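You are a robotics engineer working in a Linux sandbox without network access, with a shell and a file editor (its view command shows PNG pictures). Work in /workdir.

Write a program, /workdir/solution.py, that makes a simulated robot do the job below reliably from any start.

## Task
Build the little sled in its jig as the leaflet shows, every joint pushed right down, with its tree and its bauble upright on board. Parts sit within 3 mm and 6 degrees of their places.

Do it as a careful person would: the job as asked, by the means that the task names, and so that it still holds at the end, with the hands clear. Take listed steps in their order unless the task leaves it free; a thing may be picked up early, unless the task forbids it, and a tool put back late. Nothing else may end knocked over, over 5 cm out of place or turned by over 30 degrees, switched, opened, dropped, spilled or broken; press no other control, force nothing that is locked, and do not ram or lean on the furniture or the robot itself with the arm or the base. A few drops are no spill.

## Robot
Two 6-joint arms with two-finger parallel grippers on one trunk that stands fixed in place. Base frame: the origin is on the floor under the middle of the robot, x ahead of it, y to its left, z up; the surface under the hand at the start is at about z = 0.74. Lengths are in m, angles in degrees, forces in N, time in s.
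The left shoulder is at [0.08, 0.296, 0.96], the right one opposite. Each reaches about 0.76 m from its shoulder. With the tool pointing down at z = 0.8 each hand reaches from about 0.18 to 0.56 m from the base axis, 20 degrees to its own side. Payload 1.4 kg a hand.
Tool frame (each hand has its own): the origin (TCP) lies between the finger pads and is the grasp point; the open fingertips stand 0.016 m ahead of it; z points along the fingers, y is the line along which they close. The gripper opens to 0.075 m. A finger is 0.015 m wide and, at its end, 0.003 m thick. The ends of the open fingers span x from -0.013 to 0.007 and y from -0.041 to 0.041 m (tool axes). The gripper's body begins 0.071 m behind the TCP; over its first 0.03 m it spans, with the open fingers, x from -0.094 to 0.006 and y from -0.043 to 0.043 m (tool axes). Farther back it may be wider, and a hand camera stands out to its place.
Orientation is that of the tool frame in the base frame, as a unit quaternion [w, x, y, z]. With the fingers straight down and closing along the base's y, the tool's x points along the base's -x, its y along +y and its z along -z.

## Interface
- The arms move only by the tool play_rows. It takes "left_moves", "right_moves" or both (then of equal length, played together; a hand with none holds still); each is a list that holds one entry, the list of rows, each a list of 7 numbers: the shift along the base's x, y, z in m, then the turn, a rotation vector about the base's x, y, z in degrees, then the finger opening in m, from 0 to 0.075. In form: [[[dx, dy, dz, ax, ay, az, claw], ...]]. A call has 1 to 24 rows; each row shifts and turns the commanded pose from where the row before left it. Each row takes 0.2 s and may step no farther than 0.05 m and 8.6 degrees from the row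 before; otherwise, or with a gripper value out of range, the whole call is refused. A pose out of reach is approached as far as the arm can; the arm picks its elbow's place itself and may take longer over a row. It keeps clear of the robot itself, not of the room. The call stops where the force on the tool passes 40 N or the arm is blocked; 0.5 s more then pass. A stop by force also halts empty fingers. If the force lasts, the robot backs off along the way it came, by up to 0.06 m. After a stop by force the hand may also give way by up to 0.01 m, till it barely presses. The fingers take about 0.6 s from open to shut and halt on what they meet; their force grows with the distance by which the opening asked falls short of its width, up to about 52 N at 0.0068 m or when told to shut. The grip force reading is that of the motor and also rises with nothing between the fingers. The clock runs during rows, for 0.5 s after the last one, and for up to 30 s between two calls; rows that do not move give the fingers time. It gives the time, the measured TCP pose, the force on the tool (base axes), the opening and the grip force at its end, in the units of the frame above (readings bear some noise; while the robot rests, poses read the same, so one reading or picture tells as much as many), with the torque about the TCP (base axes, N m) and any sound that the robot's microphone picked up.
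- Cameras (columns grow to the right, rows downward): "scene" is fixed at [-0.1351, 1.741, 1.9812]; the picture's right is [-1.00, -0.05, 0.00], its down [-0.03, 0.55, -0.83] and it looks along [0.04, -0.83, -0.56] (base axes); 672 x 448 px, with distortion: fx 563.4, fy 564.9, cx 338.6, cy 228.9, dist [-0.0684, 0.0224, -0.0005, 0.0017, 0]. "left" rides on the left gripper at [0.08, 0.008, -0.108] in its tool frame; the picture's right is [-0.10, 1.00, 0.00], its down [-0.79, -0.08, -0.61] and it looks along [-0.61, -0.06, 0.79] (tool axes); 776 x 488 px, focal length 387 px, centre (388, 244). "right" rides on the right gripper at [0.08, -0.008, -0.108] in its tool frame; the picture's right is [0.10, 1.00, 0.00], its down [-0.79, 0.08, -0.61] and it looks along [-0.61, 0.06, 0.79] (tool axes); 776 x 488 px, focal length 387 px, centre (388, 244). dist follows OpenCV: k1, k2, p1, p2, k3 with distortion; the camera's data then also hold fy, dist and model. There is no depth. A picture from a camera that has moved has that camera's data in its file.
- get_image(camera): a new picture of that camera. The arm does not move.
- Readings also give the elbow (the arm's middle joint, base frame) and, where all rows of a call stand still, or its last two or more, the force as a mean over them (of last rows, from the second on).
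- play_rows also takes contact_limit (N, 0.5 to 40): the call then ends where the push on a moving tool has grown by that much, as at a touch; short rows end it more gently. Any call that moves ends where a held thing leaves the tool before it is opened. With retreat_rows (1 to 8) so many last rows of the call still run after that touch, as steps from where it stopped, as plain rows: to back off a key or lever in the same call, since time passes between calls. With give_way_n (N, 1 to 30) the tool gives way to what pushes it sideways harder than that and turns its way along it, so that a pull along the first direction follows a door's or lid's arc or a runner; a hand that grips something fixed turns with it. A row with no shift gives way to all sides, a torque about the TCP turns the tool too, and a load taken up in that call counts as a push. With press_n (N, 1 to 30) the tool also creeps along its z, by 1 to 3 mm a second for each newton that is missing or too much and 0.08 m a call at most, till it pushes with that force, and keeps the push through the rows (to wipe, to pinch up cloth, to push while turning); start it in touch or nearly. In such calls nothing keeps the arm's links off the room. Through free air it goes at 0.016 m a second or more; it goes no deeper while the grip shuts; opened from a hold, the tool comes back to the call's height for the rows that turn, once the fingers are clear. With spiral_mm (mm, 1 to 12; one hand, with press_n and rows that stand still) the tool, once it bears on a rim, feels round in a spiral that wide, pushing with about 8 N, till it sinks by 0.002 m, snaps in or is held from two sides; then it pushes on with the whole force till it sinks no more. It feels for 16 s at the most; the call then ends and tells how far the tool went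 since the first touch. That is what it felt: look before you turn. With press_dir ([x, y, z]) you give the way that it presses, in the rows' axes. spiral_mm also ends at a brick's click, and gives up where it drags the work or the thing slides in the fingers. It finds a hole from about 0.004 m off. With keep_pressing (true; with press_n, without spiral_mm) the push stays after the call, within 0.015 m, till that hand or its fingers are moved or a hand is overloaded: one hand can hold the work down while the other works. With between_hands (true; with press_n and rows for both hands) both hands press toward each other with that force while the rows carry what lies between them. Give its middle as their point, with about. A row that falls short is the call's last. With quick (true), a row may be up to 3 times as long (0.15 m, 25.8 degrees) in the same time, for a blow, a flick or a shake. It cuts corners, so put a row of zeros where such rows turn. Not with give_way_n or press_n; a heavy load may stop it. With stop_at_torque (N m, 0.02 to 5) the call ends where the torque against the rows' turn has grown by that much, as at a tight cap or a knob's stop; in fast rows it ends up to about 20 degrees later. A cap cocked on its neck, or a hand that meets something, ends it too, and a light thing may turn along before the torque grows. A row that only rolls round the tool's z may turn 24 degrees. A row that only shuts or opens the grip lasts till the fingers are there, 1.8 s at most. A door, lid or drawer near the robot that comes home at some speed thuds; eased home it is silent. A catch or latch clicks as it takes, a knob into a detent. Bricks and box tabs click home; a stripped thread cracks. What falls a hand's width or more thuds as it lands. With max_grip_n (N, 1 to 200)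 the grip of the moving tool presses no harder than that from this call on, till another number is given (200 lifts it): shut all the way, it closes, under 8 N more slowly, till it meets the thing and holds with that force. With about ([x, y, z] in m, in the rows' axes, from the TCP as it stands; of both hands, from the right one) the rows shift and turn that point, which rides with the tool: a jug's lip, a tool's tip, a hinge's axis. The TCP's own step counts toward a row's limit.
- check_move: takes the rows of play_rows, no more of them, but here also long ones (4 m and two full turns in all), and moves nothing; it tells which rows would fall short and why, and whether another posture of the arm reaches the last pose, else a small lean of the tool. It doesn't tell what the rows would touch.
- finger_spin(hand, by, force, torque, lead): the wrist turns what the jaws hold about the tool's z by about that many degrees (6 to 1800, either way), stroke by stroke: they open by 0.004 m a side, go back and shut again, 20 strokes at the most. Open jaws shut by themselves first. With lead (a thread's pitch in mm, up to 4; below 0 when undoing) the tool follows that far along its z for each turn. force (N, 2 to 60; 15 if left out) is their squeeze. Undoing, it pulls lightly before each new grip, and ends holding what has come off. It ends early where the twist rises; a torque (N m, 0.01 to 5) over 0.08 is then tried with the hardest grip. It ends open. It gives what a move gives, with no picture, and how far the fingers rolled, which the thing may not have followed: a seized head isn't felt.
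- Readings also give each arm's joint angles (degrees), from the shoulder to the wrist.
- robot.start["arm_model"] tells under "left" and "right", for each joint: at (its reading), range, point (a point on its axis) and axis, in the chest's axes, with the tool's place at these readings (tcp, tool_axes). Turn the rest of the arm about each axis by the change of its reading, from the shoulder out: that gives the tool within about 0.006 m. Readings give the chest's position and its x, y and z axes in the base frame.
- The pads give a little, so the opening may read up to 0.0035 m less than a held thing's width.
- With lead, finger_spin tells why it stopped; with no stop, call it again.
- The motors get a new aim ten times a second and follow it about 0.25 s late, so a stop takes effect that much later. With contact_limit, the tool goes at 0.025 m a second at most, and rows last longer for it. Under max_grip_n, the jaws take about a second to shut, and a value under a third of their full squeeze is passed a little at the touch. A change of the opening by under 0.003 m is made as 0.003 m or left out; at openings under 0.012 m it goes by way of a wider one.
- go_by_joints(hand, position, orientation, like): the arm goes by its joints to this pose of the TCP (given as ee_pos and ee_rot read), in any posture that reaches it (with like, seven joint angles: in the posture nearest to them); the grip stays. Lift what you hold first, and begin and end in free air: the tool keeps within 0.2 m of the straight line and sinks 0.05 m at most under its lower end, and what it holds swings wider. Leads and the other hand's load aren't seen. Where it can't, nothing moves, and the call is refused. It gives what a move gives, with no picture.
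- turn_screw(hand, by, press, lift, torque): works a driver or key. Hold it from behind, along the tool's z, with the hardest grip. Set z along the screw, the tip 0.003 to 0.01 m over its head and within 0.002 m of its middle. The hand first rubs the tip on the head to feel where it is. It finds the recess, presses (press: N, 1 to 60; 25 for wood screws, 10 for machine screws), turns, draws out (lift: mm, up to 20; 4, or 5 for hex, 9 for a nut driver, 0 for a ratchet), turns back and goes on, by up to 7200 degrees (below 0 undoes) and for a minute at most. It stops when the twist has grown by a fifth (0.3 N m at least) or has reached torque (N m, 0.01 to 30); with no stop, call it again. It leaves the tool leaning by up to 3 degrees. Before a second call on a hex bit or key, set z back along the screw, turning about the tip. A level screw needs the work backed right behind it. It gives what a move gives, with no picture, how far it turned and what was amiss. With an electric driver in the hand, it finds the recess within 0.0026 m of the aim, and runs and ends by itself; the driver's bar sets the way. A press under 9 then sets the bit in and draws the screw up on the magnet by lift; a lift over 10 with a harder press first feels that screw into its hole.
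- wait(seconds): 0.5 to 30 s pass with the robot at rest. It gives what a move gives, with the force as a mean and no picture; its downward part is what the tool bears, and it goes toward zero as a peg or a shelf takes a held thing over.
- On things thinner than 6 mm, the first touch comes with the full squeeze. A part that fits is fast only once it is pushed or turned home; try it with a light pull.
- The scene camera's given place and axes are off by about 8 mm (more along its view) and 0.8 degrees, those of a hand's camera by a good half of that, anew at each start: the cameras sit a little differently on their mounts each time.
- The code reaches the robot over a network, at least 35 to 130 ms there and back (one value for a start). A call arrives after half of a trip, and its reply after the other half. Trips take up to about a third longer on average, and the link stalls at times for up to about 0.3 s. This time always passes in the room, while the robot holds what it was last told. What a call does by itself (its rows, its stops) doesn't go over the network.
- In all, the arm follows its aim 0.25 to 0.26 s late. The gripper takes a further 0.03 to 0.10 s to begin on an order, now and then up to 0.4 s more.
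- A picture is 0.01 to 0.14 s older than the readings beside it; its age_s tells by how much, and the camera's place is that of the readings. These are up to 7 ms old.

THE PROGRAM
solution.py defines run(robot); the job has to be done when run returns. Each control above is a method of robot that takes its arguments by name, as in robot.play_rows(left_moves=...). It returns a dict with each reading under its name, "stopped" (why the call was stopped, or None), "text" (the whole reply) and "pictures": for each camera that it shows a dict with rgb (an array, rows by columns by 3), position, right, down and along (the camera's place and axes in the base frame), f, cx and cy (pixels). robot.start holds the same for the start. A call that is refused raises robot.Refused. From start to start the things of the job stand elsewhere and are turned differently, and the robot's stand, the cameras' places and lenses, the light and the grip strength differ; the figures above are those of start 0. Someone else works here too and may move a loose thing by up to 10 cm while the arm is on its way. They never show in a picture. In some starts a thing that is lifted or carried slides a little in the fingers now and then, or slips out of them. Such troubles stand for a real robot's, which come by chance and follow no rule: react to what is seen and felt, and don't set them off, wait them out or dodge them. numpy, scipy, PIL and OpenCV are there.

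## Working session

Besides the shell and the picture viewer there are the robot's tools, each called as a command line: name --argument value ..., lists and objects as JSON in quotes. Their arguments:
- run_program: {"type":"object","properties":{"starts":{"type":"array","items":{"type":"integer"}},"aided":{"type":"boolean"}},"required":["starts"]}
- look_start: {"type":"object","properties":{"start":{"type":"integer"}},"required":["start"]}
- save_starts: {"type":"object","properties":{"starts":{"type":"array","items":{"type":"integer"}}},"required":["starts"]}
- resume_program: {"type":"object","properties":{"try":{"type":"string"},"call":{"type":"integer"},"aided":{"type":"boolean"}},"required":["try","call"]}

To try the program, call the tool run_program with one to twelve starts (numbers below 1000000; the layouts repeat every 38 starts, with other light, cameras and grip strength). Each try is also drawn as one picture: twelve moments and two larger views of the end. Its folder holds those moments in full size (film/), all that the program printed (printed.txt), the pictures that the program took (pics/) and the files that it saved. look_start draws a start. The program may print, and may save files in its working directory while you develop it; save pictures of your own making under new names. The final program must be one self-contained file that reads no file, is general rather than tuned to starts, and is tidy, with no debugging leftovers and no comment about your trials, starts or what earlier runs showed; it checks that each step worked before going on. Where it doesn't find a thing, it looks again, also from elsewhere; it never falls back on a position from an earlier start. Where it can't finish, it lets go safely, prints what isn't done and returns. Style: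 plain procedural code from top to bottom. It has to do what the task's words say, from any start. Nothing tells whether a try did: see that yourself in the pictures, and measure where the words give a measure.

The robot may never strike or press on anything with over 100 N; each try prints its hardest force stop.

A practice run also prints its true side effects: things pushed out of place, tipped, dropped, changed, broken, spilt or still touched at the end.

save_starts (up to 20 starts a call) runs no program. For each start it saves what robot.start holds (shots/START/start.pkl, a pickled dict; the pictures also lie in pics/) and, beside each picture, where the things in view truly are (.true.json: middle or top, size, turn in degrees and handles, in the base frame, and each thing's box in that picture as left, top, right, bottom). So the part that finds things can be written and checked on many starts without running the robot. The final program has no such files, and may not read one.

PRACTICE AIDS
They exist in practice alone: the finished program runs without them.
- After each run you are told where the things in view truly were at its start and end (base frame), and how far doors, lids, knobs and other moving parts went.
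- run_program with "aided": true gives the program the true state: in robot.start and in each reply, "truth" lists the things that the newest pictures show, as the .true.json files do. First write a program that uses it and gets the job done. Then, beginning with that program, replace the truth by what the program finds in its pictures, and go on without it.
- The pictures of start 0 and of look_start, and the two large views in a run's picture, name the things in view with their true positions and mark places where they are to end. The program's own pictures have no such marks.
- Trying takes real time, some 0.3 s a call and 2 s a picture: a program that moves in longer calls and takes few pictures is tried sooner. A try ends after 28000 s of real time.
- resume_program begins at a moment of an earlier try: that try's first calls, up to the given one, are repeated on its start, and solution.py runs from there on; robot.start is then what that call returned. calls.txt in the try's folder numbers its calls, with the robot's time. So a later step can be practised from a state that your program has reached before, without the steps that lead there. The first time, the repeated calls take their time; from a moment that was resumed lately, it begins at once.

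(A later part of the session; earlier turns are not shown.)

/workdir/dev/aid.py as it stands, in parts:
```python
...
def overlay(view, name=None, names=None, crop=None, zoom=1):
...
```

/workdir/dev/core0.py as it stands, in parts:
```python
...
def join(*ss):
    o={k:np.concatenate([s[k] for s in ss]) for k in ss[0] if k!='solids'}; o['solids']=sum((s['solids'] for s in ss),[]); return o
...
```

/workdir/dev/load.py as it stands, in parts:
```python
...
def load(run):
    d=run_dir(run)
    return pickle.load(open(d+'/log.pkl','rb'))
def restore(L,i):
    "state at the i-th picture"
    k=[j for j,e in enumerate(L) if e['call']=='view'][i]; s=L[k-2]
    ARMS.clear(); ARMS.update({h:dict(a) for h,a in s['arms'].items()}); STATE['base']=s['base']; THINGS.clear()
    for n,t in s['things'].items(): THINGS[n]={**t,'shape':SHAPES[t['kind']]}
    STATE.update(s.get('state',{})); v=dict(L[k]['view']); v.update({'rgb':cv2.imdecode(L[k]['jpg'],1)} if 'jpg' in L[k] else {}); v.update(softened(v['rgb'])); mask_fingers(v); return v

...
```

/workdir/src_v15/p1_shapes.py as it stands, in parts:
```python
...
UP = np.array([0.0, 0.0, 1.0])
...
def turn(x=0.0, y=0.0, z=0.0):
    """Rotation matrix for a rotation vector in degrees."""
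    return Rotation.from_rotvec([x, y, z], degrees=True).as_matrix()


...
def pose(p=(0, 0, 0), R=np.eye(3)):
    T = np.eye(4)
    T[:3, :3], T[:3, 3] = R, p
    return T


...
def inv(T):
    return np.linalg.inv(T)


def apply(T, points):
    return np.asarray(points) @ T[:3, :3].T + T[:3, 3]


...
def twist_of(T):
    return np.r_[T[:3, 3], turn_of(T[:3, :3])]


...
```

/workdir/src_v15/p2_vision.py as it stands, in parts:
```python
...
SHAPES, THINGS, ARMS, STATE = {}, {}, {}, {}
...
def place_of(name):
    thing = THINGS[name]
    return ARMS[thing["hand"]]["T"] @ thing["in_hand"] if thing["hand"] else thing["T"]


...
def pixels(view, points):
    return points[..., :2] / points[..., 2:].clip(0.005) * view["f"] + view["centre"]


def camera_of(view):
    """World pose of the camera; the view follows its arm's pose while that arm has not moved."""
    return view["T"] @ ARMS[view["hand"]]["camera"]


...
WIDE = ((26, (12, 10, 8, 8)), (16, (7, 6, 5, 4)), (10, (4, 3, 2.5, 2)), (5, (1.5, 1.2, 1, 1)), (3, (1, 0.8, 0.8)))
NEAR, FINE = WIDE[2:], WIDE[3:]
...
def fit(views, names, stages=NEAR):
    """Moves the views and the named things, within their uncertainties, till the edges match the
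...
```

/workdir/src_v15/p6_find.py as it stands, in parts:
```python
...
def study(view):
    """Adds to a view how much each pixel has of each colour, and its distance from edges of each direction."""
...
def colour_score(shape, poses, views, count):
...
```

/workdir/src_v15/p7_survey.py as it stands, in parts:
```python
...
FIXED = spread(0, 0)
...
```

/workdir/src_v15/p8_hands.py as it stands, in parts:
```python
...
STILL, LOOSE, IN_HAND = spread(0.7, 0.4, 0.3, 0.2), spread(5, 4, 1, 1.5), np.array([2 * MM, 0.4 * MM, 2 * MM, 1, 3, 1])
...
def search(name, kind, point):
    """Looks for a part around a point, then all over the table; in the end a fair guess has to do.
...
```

View /tmp/v.jpg

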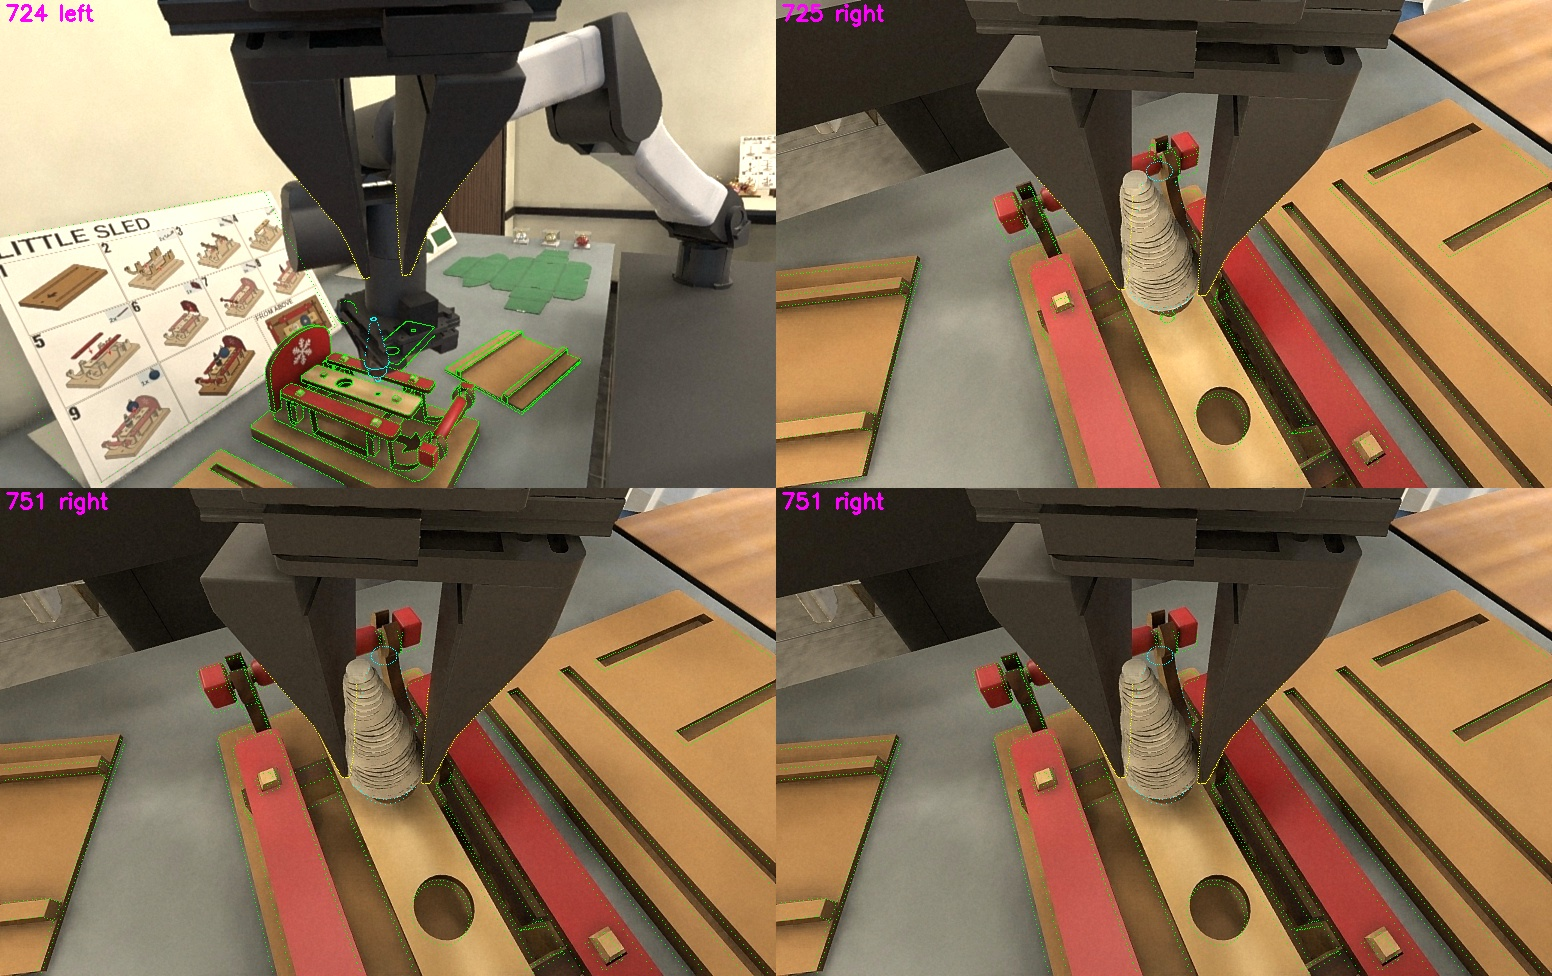

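```bash
cd /workdir && cat > /tmp/tr.py <<'E'
exec(open('/workdir/dev/load.py').read())
import re,os
def cases(pattern):
    for f in sorted(sum((glob.glob(p) for p in pattern),[])):
        for l in open(f):
            if ' held tree ' in l: yield os.path.dirname(f), int(l.split()[0]), l.strip()
last=None
for d,n,line in cases(['/workdir/runs/05[45]_*/notes.txt','/workdir/runs/063_*/notes.txt']):
    if d!=last: L=pickle.load(open(d+'/log.pkl','rb')); last=d
    idx=[j for j,e in enumerate(L) if e['call']=='view']
    ii=[i for i in range(len(idx)) if n-1<=L[idx[i]-1]['n']<=n]
    if len(ii)==2 and L[idx[ii[0]]]['view']['hand']==L[idx[ii[1]]]['view']['hand']: ii=ii[1:]
    views=[restore(L,i) for i in ii]
    for v in views: v['joints']=ARMS[v['hand']]['joints']
    tr=[t for e in L[:idx[ii[-1]]+1] if 'truth' in e.get('r',{}) for t in (e['r']['truth']['things'] if isinstance(e['r']['truth'],dict) else e['r']['truth']) if t['name']=='mini yarn tree'][-1]
    th=THINGS['tree']; guess=th['in_hand']; names=[k for k in THINGS if k in STATE['built'] or k=='jig']
    for k in names: THINGS[k]['sd']=FIXED if k=='jig' else STILL
    th['sd']=IN_HAND; fit(views,names+['tree'],WIDE)
    tilt=lambda: np.degrees(np.arccos(place_of('tree')[2,2]))
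    out=['base %.1f'%tilt()]
    th['sd']=IN_HAND*(1,1,1,3,1,1)
    for roll in (0,-8,8):
        th['in_hand']=pose(R=turn(x=roll))@guess
        s,c=fit([dict(v) for v in views],['tree'],WIDE)['tree']
        e=twist_of(th['in_hand']@inv(guess))
        out.append('%d: %.2f/%d r%.1f p%.1f t%.1f'%(roll,s,c,e[3],e[4],tilt()))
    print(d[-12:],n,len(views),'true',tr['tilt'],'|',line.split()[3],'|',' | '.join(out))
E
python3 /tmp/tr.py
```

```text
054_start114 806 2 true 1 | 0.56 | base 0.4 | 0: 0.66/222 r-0.1 p0.0 t0.5 | -8: 0.63/208 r-1.5 p-0.3 t0.8 | 8: 0.66/224 r1.3 p0.1 t0.4
054_start123 692 2 true 1 | 0.57 | base 0.9 | 0: 0.57/140 r0.6 p-0.5 t1.0 | -8: 0.46/141 r-7.5 p1.0 t7.0 | 8: 0.50/123 r5.9 p-6.4 t8.4
054_start124 798 2 true 1 | 0.65 | base 2.2 | 0: 0.67/149 r-1.1 p-2.0 t2.2 | -8: 0.66/149 r-1.5 p-2.0 t2.3 | 8: 0.52/137 r5.9 p-1.7 t5.3
054_start150 925 2 true 3 | 0.54 | base 2.1 | 0: 0.69/140 r3.0 p0.4 t2.5 | -8: 0.58/146 r0.0 p1.1 t0.8 | 8: 0.72/139 r4.1 p0.1 t2.9
054_start153 651 2 true 2 | 0.57 | base 2.0 | 0: 0.67/198 r-2.2 p-0.8 t2.5 | -8: 0.68/214 r-4.1 p-1.7 t3.1 | 8: 0.69/212 r-0.3 p-1.5 t2.3
054_start158 699 2 true 1 | 0.52 | base 1.8 | 0: 0.62/138 r1.0 p-1.9 t1.9 | -8: 0.47/142 r-2.2 p-1.3 t2.2 | 8: 0.64/128 r7.3 p-0.1 t6.6
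055_start167 624 2 true 1 | 0.61 | base 0.8 | 0: 0.66/137 r-0.2 p-0.7 t0.7 | -8: 0.63/138 r-0.6 p-1.0 t0.9 | 8: 0.49/122 r5.9 p0.1 t5.9
055_start168 649 2 true 2 | 0.65 | base 0.4 | 0: 0.68/141 r0.2 p-0.2 t0.4 | -8: 0.67/142 r-0.3 p-0.2 t0.4 | 8: 0.68/139 r1.1 p-0.2 t0.5
055_start169 728 2 true 1 | 0.60 | base 1.3 | 0: 0.64/105 r-0.9 p1.1 t1.4 | -8: 0.38/100 r-9.1 p3.3 t9.4 | 8: 0.66/73 r6.1 p2.0 t6.1
055_start170 676 2 true 0 | 0.51 | base 0.9 | 0: 0.50/113 r-0.9 p-1.1 t1.3 | -8: 0.40/108 r-6.3 p3.0 t6.5 | 8: 0.52/97 r7.5 p0.0 t7.7
055_start171 778 2 true 103 | 0.56 | base 107.1 | 0: 0.61/243 r3.7 p4.6 t106.6 | -8: 0.49/237 r-6.3 p3.0 t104.9 | 8: 0.55/249 r8.1 p3.6 t105.4
055_start171 820 2 true 3 | 0.72 | base 1.3 | 0: 0.70/167 r-1.0 p0.9 t1.7 | -8: 0.70/170 r-2.8 p1.1 t2.0 | 8: 0.70/169 r0.8 p1.2 t1.8
055_start172 674 2 true 2 | 0.73 | base 0.8 | 0: 0.75/146 r1.2 p-0.4 t1.0 | -8: 0.75/144 r0.5 p-0.4 t0.8 | 8: 0.75/144 r1.7 p-0.4 t1.1
055_start173 816 2 true 2 | 0.66 | base 1.3 | 0: 0.67/146 r0.1 p0.9 t0.7 | -8: 0.68/144 r-0.4 p0.8 t0.4 | 8: 0.67/145 r0.6 p0.9 t0.8
055_start174 980 2 true 1 | 0.74 | base 1.3 | 0: 0.78/118 r-0.4 p-1.3 t1.3 | -8: 0.78/119 r-1.6 p-1.4 t1.5 | 8: 0.78/122 r0.8 p-1.1 t1.1
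063_start175 748 2 true 0 | 0.64 | base 0.7 | 0: 0.65/177 r-0.4 p0.2 t0.7 | -8: 0.53/173 r-8.9 p-0.6 t8.7 | 8: 0.60/164 r8.7 p1.5 t8.1
063_start176 862 2 true 2 | 0.63 | base 0.4 | 0: 0.64/153 r0.6 p-0.5 t0.5 | -8: 0.43/159 r-7.1 p0.8 t6.3 | 8: 0.64/154 r1.1 p-0.5 t0.6
063_start177 651 2 true 101 | 0.52 | base 99.8 | 0: 0.47/175 r1.5 p-0.4 t101.3 | -8: 0.48/181 r-5.6 p-3.7 t98.0 | 8: 0.51/178 r5.7 p-0.5 t101.2
063_start177 713 2 true 5 | 0.51 | base 3.5 | 0: 0.55/200 r0.6 p3.7 t3.7 | -8: 0.54/201 r-3.1 p2.8 t2.8 | 8: 0.53/199 r4.2 p3.6 t3.6
063_start178 717 2 true 2 | 0.72 | base 0.6 | 0: 0.69/146 r-0.1 p-0.2 t0.6 | -8: 0.68/143 r-1.1 p-0.3 t0.9 | 8: 0.65/146 r0.8 p3.5 t3.3
063_start179 631 2 true 1 | 0.63 | base 0.3 | 0: 0.65/126 r-0.2 p-0.7 t0.3 | -8: 0.59/133 r-3.4 p-1.5 t3.4 | 8: 0.59/117 r5.0 p-2.4 t5.0
063_start180 631 2 true 2 | 0.73 | base 1.1 | 0: 0.73/147 r-0.2 p1.0 t1.2 | -8: 0.71/145 r-0.6 p0.9 t1.1 | 8: 0.73/148 r0.3 p1.2 t1.2
063_start181 703 2 true 1 | 0.61 | base 1.5 | 0: 0.65/143 r-0.7 p-0.7 t1.5 | -8: 0.64/144 r-1.2 p-0.6 t1.6 | 8: 0.52/138 r4.6 p2.7 t4.5
063_start182 725 2 true 6 | 0.39 | base 2.7 | 0: 0.40/123 r0.2 p2.5 t2.3 | -8: 0.45/122 r-10.5 p0.1 t10.5 | 8: 0.47/102 r7.8 p-1.4 t7.9
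063_start182 786 2 true 10 | 0.44 | base 1.0 | 0: 0.43/142 r1.1 p-2.1 t2.7 | -8: 0.52/149 r-3.6 p0.8 t3.1 | 8: 0.60/117 r8.4 p-1.3 t9.0
063_start182 848 2 true 11 | 0.41 | base 2.4 | 0: 0.22/214 r0.3 p-2.3 t3.0 | -8: 0.26/203 r-8.0 p-2.3 t9.5 | 8: 0.46/179 r11.2 p-5.7 t11.9
063_start182 895 2 true 102 | 0.54 | base 104.5 | 0: 0.54/252 r-0.8 p4.0 t105.2 | -8: 0.53/247 r-8.4 p3.2 t104.2 | 8: 0.50/245 r4.8 p1.8 t102.9
063_start182 931 2 true 4 | 0.62 | base 4.6 | 0: 0.64/152 r1.3 p-5.1 t5.0 | -8: 0.62/151 r-1.7 p-5.1 t5.0 | 8: 0.60/148 r3.8 p-5.0 t5.0
```

```bash
cd /workdir && cat src/p6_find.py
```

```text
# ---------------------------------------------------------------- finding things
# Many poses of a shape are scored against the colours and the edges of several views at once; the
# best ones are fitted and then judged by how well their edges and colours match.

WOODEN, REDDISH, BLUISH, WHITE, GOLDEN, BARE = range(6)
COLOUR_OF = np.array([WOODEN, WOODEN, WOODEN, WOODEN, REDDISH, WHITE, GOLDEN, BARE, WHITE])
HOLDERS = {"jig": 16, "rack": 11, "slat rest": 13, "ornament rack": 16}
GOOD = {"leaflet": 0.45, "rack": 0.5, "slat rest": 0.45, "bauble": 0.4, "tree": 0.47, "bearer": 0.7, "tow bar": 0.55, "backrest": 0.55}
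SEATS = {
    "runner": [("rack", at(2.4, -40, 4)), ("rack", at(2.4, -85, 4))],
    "bearer": [("rack", at(-15, 42, 4)), ("rack", at(-85, 42, 4))],
    "backrest": [("rack", at(65, 42, 4))],
    "slat rest": [("wide slat", at(0, 0, -13))],
    "tree": [("ornament rack", at(0, -40, 6))],
    "bauble": [("ornament rack", at(0, 38, 35)), ("wide slat", at(BAUBLE_HOLE, 0, 26))],
}
FAIR, CAP_REACH = 0.72, np.arange(23, 28) * MM


def ramp(x, low, high):
    return np.clip((x - low) / (high - low), 0, 1)


def sample(view, points):
    """Rows and columns of points (camera frame) in a picture, and which of them are in sight."""
    uv = pixels(view, points).clip(-1, 2000) + 0.5
    rows, columns = view["free"].shape
    v, u = uv[..., 1].astype(int).clip(0, rows - 1), uv[..., 0].astype(int).clip(0, columns - 1)
    return v, u, (points[..., 2] > 0.05) & (uv > 0).all(-1) & (uv < (columns, rows)).all(-1) & view["free"][v, u]


def table_grid(step, low=(0.2, -0.75), high=(0.8, 0.55)):
    """Points of the table's plane, in the world frame."""
    x, y = np.meshgrid(*[np.arange(a, b, step) for a, b in zip(low, high)])
    return apply(STATE["base"], np.c_[x.ravel(), y.ravel(), np.full(x.size, TABLE)]) * (1, 1, 0)


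def study(view):
    """Adds to a view how much each pixel has of each colour, and its distance from edges of each direction."""
    if "colours" in view:
        return view
    logs, arm = np.log(cv2.GaussianBlur(view["rgb"], (0, 0), 0.8) + np.float32(8)), ARMS[view["hand"]]
    v, u, seen = sample(view, apply(inv(camera_of(view)), table_grid(0.005, (0.25, -0.4), (0.65, 0.45))))
    grey = logs[v[seen], u[seen]]
    grey = grey[(abs(grey[:, 0] - grey[:, 2] + 0.1) < 0.3) & (abs(grey[:, 0] - grey[:, 1]) < 0.2) & (grey[:, 1] > 4)]
    if len(grey) > 200 or "grey" not in arm:
        arm["grey"] = np.median(grey, 0) if len(grey) else np.full(3, 4.8)
    r, g, b = np.moveaxis(logs - arm["grey"], -1, 0)
    red, dull = ramp(r - g, 0.55, 0.8), 1 - ramp(np.maximum(abs(r - b), abs(r - g) * 2), 0.12, 0.25)
    weight = (dull * (abs(g) < 0.3)).astype(np.float32)
    light = g - cv2.blur(g.astype(np.float32) * weight, (91, 91)) / (cv2.blur(weight, (91, 91)) + 0.02)
    view["colours"] = (255 * np.array([
        ramp(r - b, 0.15, 0.35) * ramp(g - b, 0.03, 0.15) * (1 - red), red, ramp(b - r, 0.1, 0.35),
        ramp(2 * light + r - g, 0.08, 0.3) * (1 - ramp(abs(r - b), 0.3, 0.45)),
        ramp(2 * g - b - r, 0.14, 0.24) * ramp(g - b, 0.28, 0.4) * ramp(r - g, 0.05, 0.1),
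        dull * ramp(light, -0.5, -0.3) * (1 - ramp(light, 0.15, 0.3))])).astype(np.uint8)
    if "leaflet" in THINGS:
        outline = apply(inv(camera_of(view)) @ THINGS["leaflet"]["T"], SHAPES["leaflet"]["point"] * 1.04 - X * 6 * MM)
        outline = pixels(view, outline[outline[:, 2] > 0.03]).astype(np.int32)
        if len(outline) > 2:
            cv2.fillConvexPoly(view["colours"][WHITE], cv2.convexHull(outline), 50)
    dx, dy = (cv2.Sobel(view["smooth"] * 400, cv2.CV_32F, *order) for order in ((1, 0), (0, 1)))
    channel = np.argmax(dx ** 2 + dy ** 2, -1)[..., None]
    dx, dy = (np.take_along_axis(d, channel, -1)[..., 0] for d in (dx, dy))
    edge = (cv2.Canny(dx.astype(np.int16), dy.astype(np.int16), 25, 55, L2gradient=True) > 0) & view["free"]
    direction = np.arctan2(dx, -dy) / np.pi * 8
    view["edges"] = np.array([cv2.distanceTransform((~(edge & (abs((direction - k + 4) % 8 - 4) < 0.85))).astype(np.uint8),
                                                    cv2.DIST_L2, 3).clip(0, 60) * 4 for k in range(8)], np.uint8)
    return view


def colour_spots(shape, count):
    """Points just inside a shape, with their colours."""
    points, colours = shape["point"] - (shape["a"] + shape["b"]) * 1.8 * MM, COLOUR_OF[shape["finish"][:, 0]]
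    if PAPER in shape["finish"]:
        low = shape["point"][:, 2] < 0.04
        outside = (shape["point"] + shape["b"] * 8 * MM)[low] - X * 6 * MM
        points = np.r_[(shape["point"] - shape["b"] * 4 * MM)[low], outside]
        colours = np.repeat([WHITE, BARE], low.sum())
    if "ball" in shape:
        points, colours = unit(np.random.default_rng(0).normal(size=(count, 3))) * shape["ball"] * 0.95, np.full(count, BLUISH)
    k = np.linspace(0, len(points) - 1, count).astype(int)
    return points[k], colours[k]


def carried(T, vectors, shift=1):
    return vectors.astype(np.float32) @ np.swapaxes(T[:, :3, :3], 1, 2) + T[:, None, :3, 3] * shift


def colour_score(shape, poses, views, count):
    points, colours = colour_spots(shape, count)
    total, seen_total = np.zeros(len(poses)), 0.4 * count
    for view in views:
        v, u, seen = sample(view, carried((inv(camera_of(view)) @ poses).astype(np.float32), points))
        total, seen_total = total + (view["colours"][colours, v, u] * seen).sum(1) / 255, seen_total + seen.sum(1)
    return total / seen_total


def edge_score(shape, poses, views, count, slack):
    k = np.linspace(0, len(shape["point"]) - 1, count).astype(int)
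    total, seen_total = np.zeros(len(poses)), 0.25 * count
    for view in views:
        T = (inv(camera_of(view)) @ poses).astype(np.float32)
        if "ball" in shape:
            P, along, _ = ball_outline(shape["ball"], T[:, :3, 3], count)
            v, u, seen = sample(view, P)
        else:
            P, along = carried(T, shape["point"][k]), carried(T, shape["along"][k], 0)
            sees_a, sees_b = ((carried(T, shape[face][k], 0) * P).sum(-1) < 0 for face in "ab")
            v, u, seen = sample(view, P)
            seen &= np.where(shape["kind"][k] == SMOOTH, sees_a ^ sees_b, sees_a | sees_b)
        d = along[..., :2] - P[..., :2] * along[..., 2:] / P[..., 2:].clip(0.01)
        direction = np.round(np.arctan2(d[..., 1], d[..., 0]) / np.pi * 8).astype(int) % 8
        miss = view["edges"][direction, v, u] / (4 * (0.7 + slack * view["f"] / P[..., 2].clip(0.05)))
        total, seen_total = total + (np.exp(-0.5 * miss ** 2) * seen).sum(1), seen_total + seen.sum(1)
    return total / seen_total


def score(shape, poses, views, count, slack):
    views = [view for view in views if sample(view, apply(inv(camera_of(view)) @ poses[0], shape["point"]))[2].any()
             or sample(view, apply(inv(camera_of(view)), poses[:, :3, 3]))[2].any()]
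    parts = [colour_score(shape, some, views, count // 2).clip(0, 0.6) *
             (0.2 + edge_score(shape, some, views, count, slack))
             for some in np.array_split(poses, len(poses) // 4000 + 1)]
    return np.concatenate(parts)


def best_views(views, point, count):
    """The views that show most of the surroundings of a point, from nearest."""
    around = point + np.array(list(product((-0.04, 0, 0.04), (-0.04, 0, 0.04), (0, 0.02))))
    local = [apply(inv(camera_of(view)), around) for view in views]
    worth = [sample(view, P)[2].mean() / max(norm(P).mean(), 0.25) for view, P in zip(views, local)]
    return [views[i] for i in np.argsort(worth)[::-1][:count] if worth[i] > 0]


def bare_share(views, points):
    """How much like bare table each point looks, in the view where it does most."""
    best = np.zeros(len(points))
    for view in views:
        v, u, seen = sample(view, apply(inv(camera_of(view)), points))
        best = np.maximum(best, cv2.blur(study(view)["colours"][BARE], (5, 5))[v, u] * seen / 255)
    return best


def table_spots(views, step, reach):
    """The points of the table within reach of a stretch that is seen bare, and not behind the leaflet."""
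    coarse, spots = table_grid(0.01), table_grid(step)
    if "leaflet" in THINGS:
        behind = lambda P: (apply(inv(THINGS["leaflet"]["T"]), P) * (-1, 1, 0)).T
        coarse, spots = (P[(behind(P)[0] > 0) | (abs(behind(P)[1]) > 0.21)] for P in (coarse, spots))
    bare = coarse[bare_share(views, coarse) > 0.8]
    bare = bare[cKDTree(bare).query_ball_point(bare, 0.021, return_length=True) >= 8]
    return spots[cKDTree(bare).query(spots)[0] < reach]


def support_under(points):
    height = np.zeros(len(points))
    for name, top in HOLDERS.items():
        if name in THINGS:
            local, (low, high) = apply(inv(THINGS[name]["T"]), points), bounds_of(SHAPES[name])
            height[((local > low) & (local < high))[:, :2].all(1)] = top * MM
    return height


def rests_to_try(kind):
    if kind == "bauble":
        return [(BALL, turn()), (BALL + 12.5, turn())]
    if kind in ("wide slat", "narrow slat"):
        return [(0, turn()), (13, turn())]
    return [(height, R) for height, R, _ in RESTS.get(kind, [(0, turn(), 0)])][:2 if kind == "bearer" else None]


def poses_to_try(kind, views, spots, turn_step):
    """Resting poses over the spots at which the views show the thing's colour."""
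    points, colours = colour_spots(SHAPES[kind], 200)
    k = norm(points - points.mean(0)).argmin()
    anchor, poses = points[k] * (kind != "bauble"), []
    masks = [cv2.dilate(view["colours"][colours[k]], np.ones((9, 9))) for view in views]
    for height, R in rests_to_try(kind):
        places = spots + UP * (height * MM + (R @ anchor)[2])
        total, seen_total = 0, 0.3
        for view, mask in zip(views, masks):
            v, u, seen = sample(view, apply(inv(camera_of(view)), places))
            total, seen_total = total + mask[v, u] / 255 * seen, seen_total + seen
        places = places[total / seen_total > 0.5]
        upright = SYMMETRIES.get(kind) is SPINS and R[2, 2] > 0.99
        half = kind in ("narrow slat", "tow bar", "bearer") and R[2, 2] > 0.99
        for yaw in np.arange(0, 180 if half else 360, 360 if upright else turn_step):
            T = np.tile(pose(R=turn(z=yaw) @ R), (len(places), 1, 1))
            T[:, :3, 3] = places - T[:, :3, :3] @ anchor
            poses.append(T)
    return np.concatenate(poses)


def jittered(T, middle, sd, dice, count=250):
    moves = np.tile(np.eye(4), (count, 1, 1))
    steps = dice.normal(size=(count, 6)) * sd * (np.arange(count) > 0)[:, None]
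    moves[:, :3, :3] = Rotation.from_rotvec(steps[:, 3:], degrees=True).as_matrix()
    centre = apply(T, middle)
    moves[:, :3, 3] = steps[:, :3] + centre - moves[:, :3, :3] @ centre
    return moves @ T


def alike(kind, A, B, within):
    """Whether two poses of a shape put it in much the same place."""
    points = SHAPES[kind]["point"][::7]
    return cdist(apply(A, points), apply(B, points)).min(1).max() < within + 3 * MM


def overlapping(kind, poses, count, depth):
    """At which of the poses a thing of this kind would stick in something else."""
    inner = carried(poses, colour_spots(SHAPES[kind], count)[0])
    inside = np.zeros(inner.shape[:2], bool)
    for thing in THINGS.values():
        if not thing["hand"]:
            inside |= distance_to(thing["shape"], thing["T"], inner.reshape(-1, 3), 0.005).reshape(inside.shape) < -depth
    return inside.mean(1) > 0.12


def best_poses(kind, poses, views, slack, count, freedom):
    """The best few distinct poses, each polished by trying its neighbours."""
    shape, dice, found = SHAPES[kind], np.random.default_rng(0), []
    if len(poses) > 3000:
        poses = poses[np.argsort(-score(shape, poses, views, 24, slack * 1.3))[:6000]]
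    if len(poses) > 10:
        poses = poses[~overlapping(kind, poses, 16, 0)][:3000]
    for T in poses[np.argsort(-score(shape, poses, views, 120, slack))[:150]] if len(poses) else ():
        if len(found) < count and not any(alike(kind, T, other, 2 * slack) for other in found):
            found.append(T)
    for i, T in enumerate(found):
        near = best_views(views, apply(T, middle_of(kind)), 5)
        for share in (1, 0.6, 0.3, 0.15) if near else ():
            tries = jittered(found[i], middle_of(kind) * (kind != "bauble"), freedom * share, dice)
            found[i] = tries[score(shape, tries, near, 120, slack * share).argmax()]
    return found


def find_cap(views, doubt):
    """Turns the bauble so that its cap lies where the views show gold; it may be off by so many degrees."""
    thing, T, ways = THINGS["bauble"], place_of("bauble"), unit(np.random.default_rng(0).normal(size=(100000, 3)))
    (axis, centre), ways = T[:3, 2:].T, ways[ways[:, 2] > -0.6]
    angles, sd, thing["sd"] = np.degrees(np.arccos((ways @ axis).clip(-1, 1))), thing["sd"], FIXED
    total = -0.5 * (angles / doubt) ** 2
    for view in views:
        view = {**study(view), "prior": np.diag(spread(1.5, 0) ** 2)}
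        fit([view], ["bauble"] * (view["hand"] != thing["hand"]))
        ball, P = (apply(inv(camera_of(view)), points) for points in (centre, centre + ways * CAP_REACH[:, None, None]))
        scale = view["f"] * MM / max(ball[2], 0.1)
        brush = cv2.getStructuringElement(cv2.MORPH_ELLIPSE, (2 * int(3 * scale) + 1,) * 2)
        gold = cv2.morphologyEx(view["colours"][GOLDEN], cv2.MORPH_CLOSE, brush) / np.float32(255)
        v, u, seen = sample(view, P)
        seen &= (((P - ball) * P).sum(-1) < 0) | (norm(np.cross(ball, unit(P))) > BALL * MM)
        likely = 100 * (cv2.GaussianBlur(gold, (0, 0), 5 * scale)[v, u] - 0.1) * seen
        total += (likely - (np.arange(-2, 3)[:, None] * 0.9) ** 2 / 2).max(0)
    best = total.argmax()
    T = pose(centre, turn(*unit(np.cross(axis, ways[best])) * angles[best]) @ T[:3, :3])
    thing.update({"in_hand": inv(ARMS[thing["hand"]]["T"]) @ T} if thing["hand"] else {"T": T}, sd=sd)


def judge(name, kind, T, views, sd, stages=NEAR):
    """Fits one guess and says how good it is, from 0 to 1; the views stay as they were."""
    near = [dict(view) for view in best_views(views, apply(T, middle_of(kind)), 4)]
    add_thing(name, kind, T, sd)
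    share, count = fit(near, [name], FINE if kind == "bauble" else stages)[name] if near else (0, 0)
    if kind == "bauble":
        find_cap(near, 90)
    thing = THINGS.pop(name)
    bad = overlapping(kind, thing["T"][None], 150, -0.5 * MM)[0]
    colour = colour_score(thing["shape"], thing["T"][None], near, 100)[0] if near else 0
    return share * count / (count + 10) * ramp(colour, 0.1, 0.45) * (not bad), thing["T"]


def guess_among(name, kind, views, poses, slack=3 * MM, count=4, freedom=spread(3, 4, 0, 0), sd=spread(4, 4, 1, 1)):
    """The best guess at a thing near the given poses: its merit, which is over 1 if the pictures bear it out, and its pose."""
    upright = poses[:, 2, 2] > 0.9
    tries = [T for some in (poses[upright], poses[~upright]) for T in best_poses(kind, some, views, slack, count, freedom)]
    quality, T = best_of(*[judge(name, kind, T, views, sd) for T in tries])
    return quality / GOOD.get(kind, 0.65), T


def best_of(*guesses):
    return max(guesses, key=lambda guess: guess[0], default=(0, None))


def enter(name, kind, guess, least=1.0):
    """Enters a thing if the guess at it has merit enough. Returns whether it has."""
    note("guess", name, float(guess[0]))
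    if guess[0] > least:
        add_thing(name, kind, guess[1], spread(4, 4, 1, 1))
    return guess[0] > least
```

```bash
cd /workdir && python3 - <<'E'
s=open('/tmp/tr.py').read()
s=s.replace("out.append('%d: %.2f/%d r%.1f p%.1f t%.1f'%(roll,s,c,e[3],e[4],tilt()))","""own=[{**study(v),'free':v['free']|True} for v in views if v['hand']==th['hand']]
        cs=colour_score(th['shape'],(own[0]['T']@th['in_hand'])[None],own,200)[0]
        ov=dict(own[0]); s2,c2=fit([ov],['tree'],FINE)['tree']; e2=twist_of(th['in_hand']@inv(guess))
        out.append('%.2f c%.2f r%4.1f u%.2f r%4.1f'%(s,cs,e[3],s2,e2[3]))""")
open('/tmp/tr2.py','w').write(s)
E
python3 /tmp/tr2.py | cut -c5-
```

```text
start114 806 2 true 1 | 0.56 | base 0.4 | 0.66 c0.27 r-0.1 u0.75 r 0.2 | 0.63 c0.27 r-1.5 u0.75 r-1.0 | 0.66 c0.27 r 1.3 u0.76 r 1.3
start123 692 2 true 1 | 0.57 | base 0.9 | 0.57 c0.26 r 0.6 u0.56 r 0.7 | 0.46 c0.25 r-7.5 u0.34 r-6.6 | 0.50 c0.24 r 5.9 u0.36 r 4.4
start124 798 2 true 1 | 0.65 | base 2.2 | 0.67 c0.25 r-1.1 u0.66 r-1.1 | 0.66 c0.25 r-1.5 u0.66 r-1.5 | 0.52 c0.26 r 5.9 u0.37 r 5.2
start150 925 2 true 3 | 0.54 | base 2.1 | 0.69 c0.23 r 3.0 u0.81 r 3.0 | 0.58 c0.23 r 0.0 u0.79 r 2.4 | 0.72 c0.23 r 4.1 u0.83 r 3.6
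start153 651 2 true 2 | 0.57 | base 2.0 | 0.67 c0.28 r-2.2 u0.72 r-2.1 | 0.68 c0.28 r-4.1 u0.73 r-3.5 | 0.69 c0.28 r-0.3 u0.74 r-0.7
start158 699 2 true 1 | 0.52 | base 1.8 | 0.62 c0.22 r 1.0 u0.58 r 0.4 | 0.47 c0.23 r-2.2 u0.60 r-0.1 | 0.64 c0.22 r 7.3 u0.42 r 7.9
start167 624 2 true 1 | 0.61 | base 0.8 | 0.66 c0.21 r-0.2 u0.66 r-0.2 | 0.63 c0.21 r-0.6 u0.67 r-0.4 | 0.49 c0.22 r 5.9 u0.44 r 5.8
start168 649 2 true 2 | 0.65 | base 0.4 | 0.68 c0.25 r 0.2 u0.70 r 0.1 | 0.67 c0.25 r-0.3 u0.69 r-0.1 | 0.68 c0.26 r 1.1 u0.70 r 0.5
start169 728 2 true 1 | 0.60 | base 1.3 | 0.64 c0.25 r-0.9 u0.55 r-1.1 | 0.38 c0.14 r-9.1 u0.28 r-8.4 | 0.66 c0.27 r 6.1 u0.33 r 5.3
start170 676 2 true 0 | 0.51 | base 0.9 | 0.50 c0.27 r-0.9 u0.50 r-1.0 | 0.40 c0.16 r-6.3 u0.49 r-5.7 | 0.52 c0.20 r 7.5 u0.28 r 6.9
start171 778 2 true 103 | 0.56 | base 107.1 | 0.61 c0.20 r 3.7 u0.54 r 5.1 | 0.49 c0.19 r-6.3 u0.41 r-0.5 | 0.55 c0.20 r 8.1 u0.56 r 7.9
start171 820 2 true 3 | 0.72 | base 1.3 | 0.70 c0.22 r-1.0 u0.69 r-1.0 | 0.70 c0.22 r-2.8 u0.69 r-2.6 | 0.70 c0.21 r 0.8 u0.70 r 0.5
start172 674 2 true 2 | 0.73 | base 0.8 | 0.75 c0.21 r 1.2 u0.79 r 1.1 | 0.75 c0.21 r 0.5 u0.80 r 0.8 | 0.75 c0.21 r 1.7 u0.79 r 1.5
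start173 816 2 true 2 | 0.66 | base 1.3 | 0.67 c0.22 r 0.1 u0.72 r 0.2 | 0.68 c0.22 r-0.4 u0.72 r-0.2 | 0.67 c0.22 r 0.6 u0.72 r 0.5
start174 980 2 true 1 | 0.74 | base 1.3 | 0.78 c0.29 r-0.4 u0.71 r-0.3 | 0.78 c0.29 r-1.6 u0.71 r-1.3 | 0.78 c0.29 r 0.8 u0.70 r 0.5
start175 748 2 true 0 | 0.64 | base 0.7 | 0.65 c0.34 r-0.4 u0.65 r-0.5 | 0.53 c0.36 r-8.9 u0.32 r-8.1 | 0.60 c0.18 r 8.7 u0.32 r 8.3
start176 862 2 true 2 | 0.63 | base 0.4 | 0.64 c0.26 r 0.6 u0.62 r 0.7 | 0.43 c0.25 r-7.1 u0.36 r-7.1 | 0.64 c0.26 r 1.1 u0.64 r 0.9
start177 651 2 true 101 | 0.52 | base 99.8 | 0.47 c0.21 r 1.5 u0.42 r-0.0 | 0.48 c0.24 r-5.6 u0.39 r-5.3 | 0.51 c0.21 r 5.7 u0.43 r 4.1
start177 713 2 true 5 | 0.51 | base 3.5 | 0.55 c0.23 r 0.6 u0.60 r 0.5 | 0.54 c0.23 r-3.1 u0.58 r-2.7 | 0.53 c0.23 r 4.2 u0.60 r 3.4
start178 717 2 true 2 | 0.72 | base 0.6 | 0.69 c0.20 r-0.1 u0.71 r-0.4 | 0.68 c0.20 r-1.1 u0.71 r-1.1 | 0.65 c0.21 r 0.8 u0.73 r 0.4
start179 631 2 true 1 | 0.63 | base 0.3 | 0.65 c0.21 r-0.2 u0.65 r-0.2 | 0.59 c0.21 r-3.4 u0.50 r-2.6 | 0.59 c0.21 r 5.0 u0.52 r 3.6
start180 631 2 true 2 | 0.73 | base 1.1 | 0.73 c0.27 r-0.2 u0.75 r-0.2 | 0.71 c0.27 r-0.6 u0.74 r-0.5 | 0.73 c0.28 r 0.3 u0.75 r 0.1
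start181 703 2 true 1 | 0.61 | base 1.5 | 0.65 c0.20 r-0.7 u0.71 r-0.7 | 0.64 c0.20 r-1.2 u0.72 r-1.0 | 0.52 c0.21 r 4.6 u0.50 r 3.2
start182 725 2 true 6 | 0.39 | base 2.7 | 0.40 c0.15 r 0.2 u0.38 r-0.6 | 0.45 c0.13 r-10.5 u0.29 r-10.0 | 0.47 c0.29 r 7.8 u0.41 r 7.2
start182 786 2 true 10 | 0.44 | base 1.0 | 0.43 c0.21 r 1.1 u0.38 r 1.6 | 0.52 c0.19 r-3.6 u0.50 r-3.1 | 0.60 c0.29 r 8.4 u0.41 r 7.3
start182 848 2 true 11 | 0.41 | base 2.4 | 0.22 c0.10 r 0.3 u0.24 r 1.6 | 0.26 c0.06 r-8.0 u0.25 r-9.7 | 0.46 c0.17 r11.2 u0.35 r10.2
start182 895 2 true 102 | 0.54 | base 104.5 | 0.54 c0.22 r-0.8 u0.46 r 0.4 | 0.53 c0.22 r-8.4 u0.41 r-7.1 | 0.50 c0.23 r 4.8 u0.42 r 5.1
start182 931 2 true 4 | 0.62 | base 4.6 | 0.64 c0.25 r 1.3 u0.66 r 1.6 | 0.62 c0.25 r-1.7 u0.66 r-0.3 | 0.60 c0.26 r 3.8 u0.66 r 3.4
```

```bash
cd /workdir && cat /tmp/c.py; for r in "1040 1062" "1088 1115" "1160 1184" "1208 1226"; do python3 /tmp/c.py 063_start178 $r "small bauble" | awk '{print $1,$2,$3,$4,$5,$NF}' | tr '\n' ';'; echo; echo; done; python3 /tmp/c.py 063_start182 1110 1187 "small bauble" | awk '{print $1,$2,$3,$4,$5,$NF}' | tr '\n' ';'
```

```text
import pickle,sys
run,a,b,nm=sys.argv[1],int(sys.argv[2]),int(sys.argv[3]),sys.argv[4]
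L=pickle.load(open('runs/%s/log.pkl'%run,'rb'))
last=None
for e in L:
    if e.get('n') and a<=e['n']<=b:
        t=e['r'].get('truth')
        if t:
            s=' '.join('(%d %d %d|%s %s)'%(*[round(1000*v) for v in x['centre']],x.get('tilt'),x.get('yaw')) for x in (t['things'] if isinstance(t,dict) else t) if nm in x['name'])
            if s!=last: print(e['n'],s, e['r'].get('right_ee_pos'), e['r'].get('right_width'))
            last=s
1040 (488 179 858|4 -101.0) None;1041 (489 180 843|5 -100.0) 0.0678;1042 (488 180 839|4 -100.0) 0.0678;1045 (490 181 840|5 -100.0) 0.0678;1048 (489 181 838|4 -100.0) 0.0678;1049 (489 181 836|4 -100.0) 0.0678;1050 (490 180 835|4 -100.0) 0.0678;

1088 (492 181 865|6 -88.0) None;1089 (492 181 845|6 -87.0) 0.0125;1090 (489 181 839|6 -87.0) 0.0125;1091 (491 181 842|5 -87.0) 0.0125;1094 (490 181 841|5 -88.0) 0.0125;1097 (491 181 843|5 -88.0) 0.0125;1098 (490 181 842|5 -88.0) 0.0125;1101 (491 180 842|5 -88.0) 0.0125;1102 (489 181 838|5 -88.0) 0.0125;1103 (491 181 835|5 -88.0) 0.0125;1104 (491 181 835|6 -88.0) 0.0125;

1160 (484 184 862|8 -105.0) None;1161 (488 182 850|9 -106.0) 0.0125;1162 (485 182 842|8 -106.0) 0.0125;1163 (486 182 844|8 -106.0) 0.0125;1166 (487 183 844|8 -106.0) 0.0125;1169 (487 183 842|8 -106.0) 0.0125;1170 (486 183 840|8 -106.0) 0.0125;1171 (486 183 839|8 -106.0) 0.0125;1172 (486 183 836|13 -106.0) 0.0125;1173 (488 182 835|8 -106.0) 0.0125;

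1208 (490 179 862|1 -55.0) None;1209 (490 181 842|2 -54.0) 0.0125;1212 (490 181 839|2 -54.0) 0.0125;1213 (490 181 836|2 -55.0) 0.0125;1214 (490 180 835|2 -55.0) 0.0125;1215 (490 181 835|2 -55.0) 0.0125;

1110 (440 79 840|6 -91.0) None;1111 (439 79 840|6 -91.0) 0.044;1112 (440 80 841|6 -91.0) 0.044;1113 (439 80 844|6 -91.0) 0.044;1114 (440 81 843|6 -91.0) 0.044;1117 (439 81 841|6 -91.0) 0.044;1118 (438 81 841|6 -91.0) 0.044;1119 (438 81 838|6 -90.0) 0.044;1120 (439 82 838|6 -90.0) 0.044;1121 (438 82 836|6 -91.0) 0.044;1122 (439 81 835|6 -90.0) 0.044;1156 (440 81 841|5 -90.0) 0.0116;1157 (438 82 875|5 -90.0) 0.0116;1158 (438 84 865|2 -82.0) 0.0116;1162 (436 80 846|1 -82.0) 0.0116;1163 (436 82 844|1 -82.0) 0.0116;1166 (436 83 843|1 -82.0) 0.0116;1169 (436 83 842|1 -82.0) 0.0116;1170 (436 83 840|1 -82.0) 0.0116;1171 (437 84 838|1 -82.0) 0.0116;1172 (437 82 836|2 -82.0) 0.0116;1173 (440 80 835|4 -83.0) 0.0116;
```

```bash
cd /workdir && cat > /tmp/vz.py <<'E'
exec(open('/workdir/dev/load.py').read())
run=tuple(map(int,sys.argv[1].split(':'))); L=load(run); name=sys.argv[2]; ims=[]
idx=[j for j,e in enumerate(L) if e['call']=='view']
for a in sys.argv[3:]:
    n=int(a); ii=[i for i in range(len(idx)) if n-1<=L[idx[i]-1]['n']<=n]
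    for i in ii:
        nxt=[k for k in range(len(idx)) if L[idx[k]-1]['n']>n][0]
        v=restore(L,i); T=v['T']; restore(L,nxt)
        if THINGS[name]['hand']:
            h=THINGS[name]['hand']; ARMS[h]['T']=T if v['hand']==h else v['other']
        im=overlay(v,zoom=3,names=[name,'wide slat'])
        u,w=pixels(v,apply(inv(camera_of(v)),place_of(name)[:3,3]))
        cap=pixels(v,apply(inv(camera_of(v))@place_of(name),UP*0.027))
        im=np.ascontiguousarray(im); H,W=im.shape[:2]; cv2.circle(im,(int(W-cap[0]*3),int(H-cap[1]*3)),4,(255,0,255),-1)
        im=cv2.getRectSubPix(im,(480,480),(W-u*3,H-w*3))
        cv2.putText(im,'%d %s'%(L[idx[i]-1]['n'],v['hand']),(5,20),0,0.7,(255,0,255),2); ims.append(im)
while len(ims)%3: ims.append(ims[0]*0)
cv2.imwrite('/tmp/v.jpg',np.vstack([np.hstack(ims[i:i+3]) for i in range(0,len(ims),3)]))
E
python3 /tmp/vz.py 63:178 bauble 1088 1160 1168
```

```text
(no output)
```

View /tmp/v.jpg

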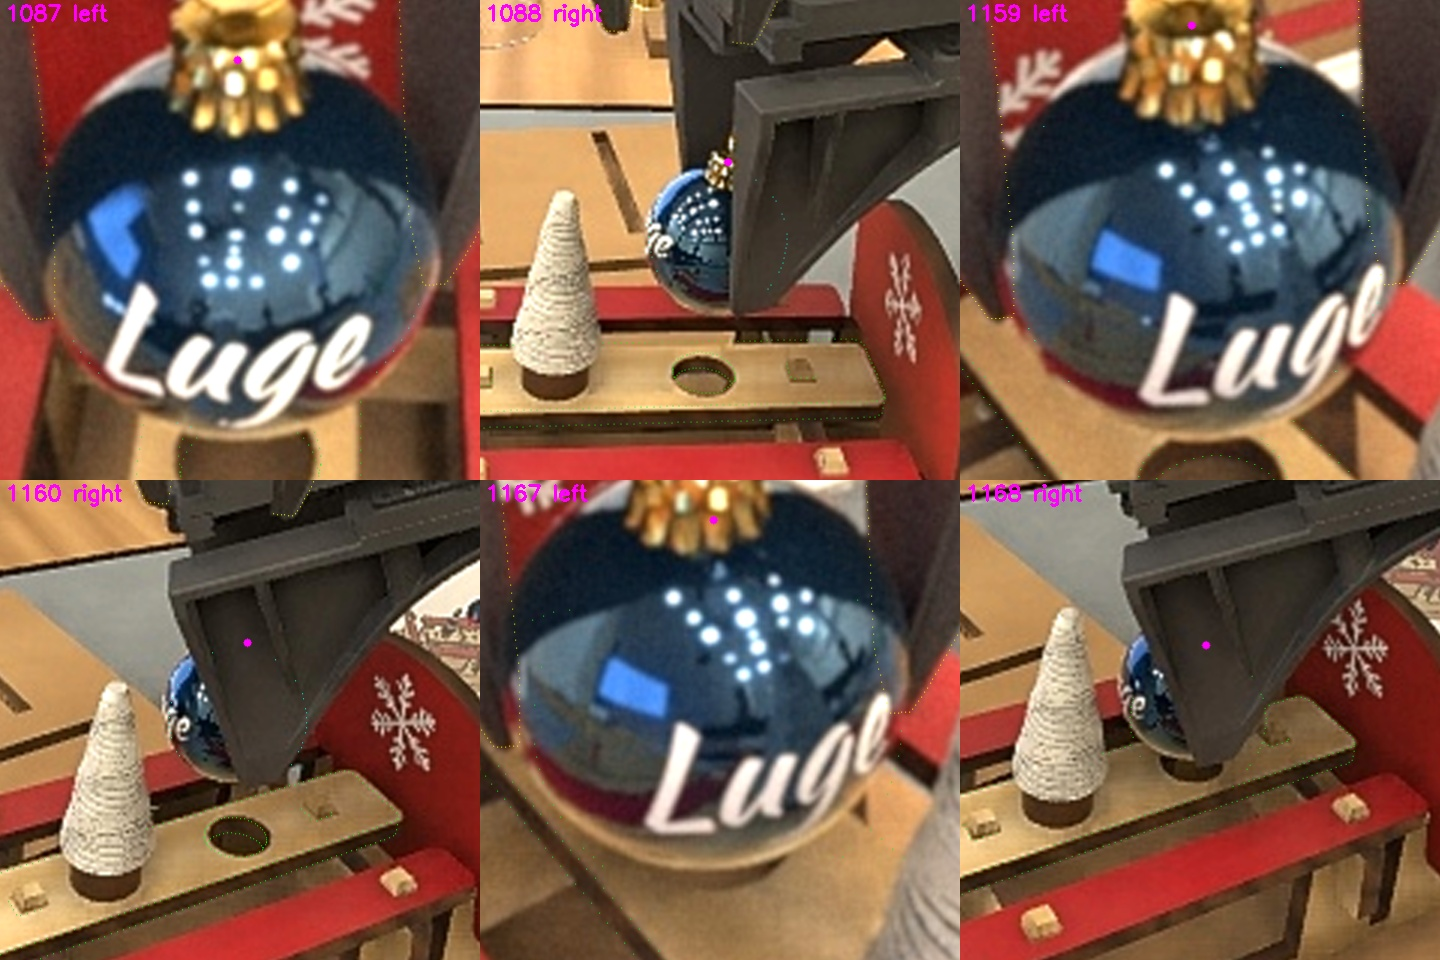

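```bash
cd /workdir && cat > /tmp/bb.py <<'E'
import re,glob,numpy as np
for f in sorted(glob.glob('runs/05[45]_*/notes.txt')+glob.glob('runs/063_*/notes.txt')):
    L=open(f).read().split('\n'); out=[]
    for i,l in enumerate(L):
        if ' sled ' in l and 'be(' in l and i+1<len(L) and 'be(' in L[i+1]:
            m=re.search(r'be\(([^|]*)\|([^)]*)\)',l); t=re.search(r'be\(([^|]*)\|([^)]*)\)',L[i+1])
            v=list(map(float,m[1].split()))
            out.append('(%.1f %.1f)=%.1f true %s'%(v[3],v[4],np.hypot(v[3],v[4]),t[2]))
    print(f[5:17],' ; '.join(out))
E
python3 /tmp/bb.py; grep -n "def viewpoints" -A22 src/p4_routes.py src/p7_survey.py src/p5_grasps.py | cut -d- -f3- | head -30
```

```text
054_start114 (0.1 -2.1)=2.1 true 3
054_start123 (-0.3 -3.8)=3.8 true 3
054_start124 (3.4 -3.1)=4.6 true 3 ; (0.8 -0.9)=1.2 true 2
054_start150 (0.5 -1.3)=1.4 true 1
054_start153 (2.9 1.5)=3.3 true 5
054_start158 (4.8 3.6)=6.0 true 2 ; (1.1 2.7)=2.9 true 2
055_start167 (-2.4 0.6)=2.5 true 3
055_start168 (1.2 -6.2)=6.3 true 7 ; (-0.7 3.6)=3.7 true 5
055_start169 (-0.9 1.6)=1.8 true 3
055_start170 (0.9 1.4)=1.7 true 1
055_start171 (-19.4 6.6)=20.5 true 4 ; (-30.4 6.6)=31.1 true 4 ; (-13.2 4.0)=13.8 true 4 ; (-20.5 7.0)=21.7 true 4 ; (-24.9 8.4)=26.3 true 4
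055_start172 (-2.2 2.2)=3.1 true 5
055_start173 (1.8 -2.7)=3.2 true 4
055_start174 (2.5 0.5)=2.5 true 2
063_start175 (2.5 2.0)=3.2 true 1
063_start176 (2.5 2.0)=3.2 true 0
063_start177 (0.5 0.3)=0.6 true 0
063_start178 (0.7 -4.7)=4.8 true 4 ; (-1.8 5.8)=6.1 true 6 ; (-2.9 -4.0)=4.9 true 8 ; (0.9 3.6)=3.7 true 2
063_start179 (1.5 0.8)=1.7 true 0
063_start180 (-3.0 0.5)=3.0 true 2
063_start181 (1.8 -0.2)=1.8 true 1
063_start182 (-5.1 -2.1)=5.5 true 6 ; (2.3 2.5)=3.4 true 4
src/p4_routes.py:155:def viewpoints(hand, target, bearing, dip, others):
    """Clear poses that show the target, nearest first to the wanted bearing and dip."""
    wishes = [(abs(turned) / 25 + abs(tilted) / 12 + abs(distance - 0.33) / 0.06, bearing + turned, dip + tilted, distance)
              for turned in range(-90, 91, 15) for tilted in (0, 10, 20, 30) for distance in (0.28, 0.33, 0.39, 0.46)]
    poses = np.array([viewpoint(hand, target, *wish[1:]) for wish in sorted(wishes)])
    postures, margins = rough_joints(hand, poses)
    for T, q in zip(poses[margins > 4], postures[margins > 4]):
        balls = arm_balls(hand, q)
        if clearance(balls[9:]) > PATH_GAP and ball_gap(balls, others) > ARM_GAP + 0.01 and ball_gap(balls[:9], balls[15:]) > 0.01:
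            yield T
```

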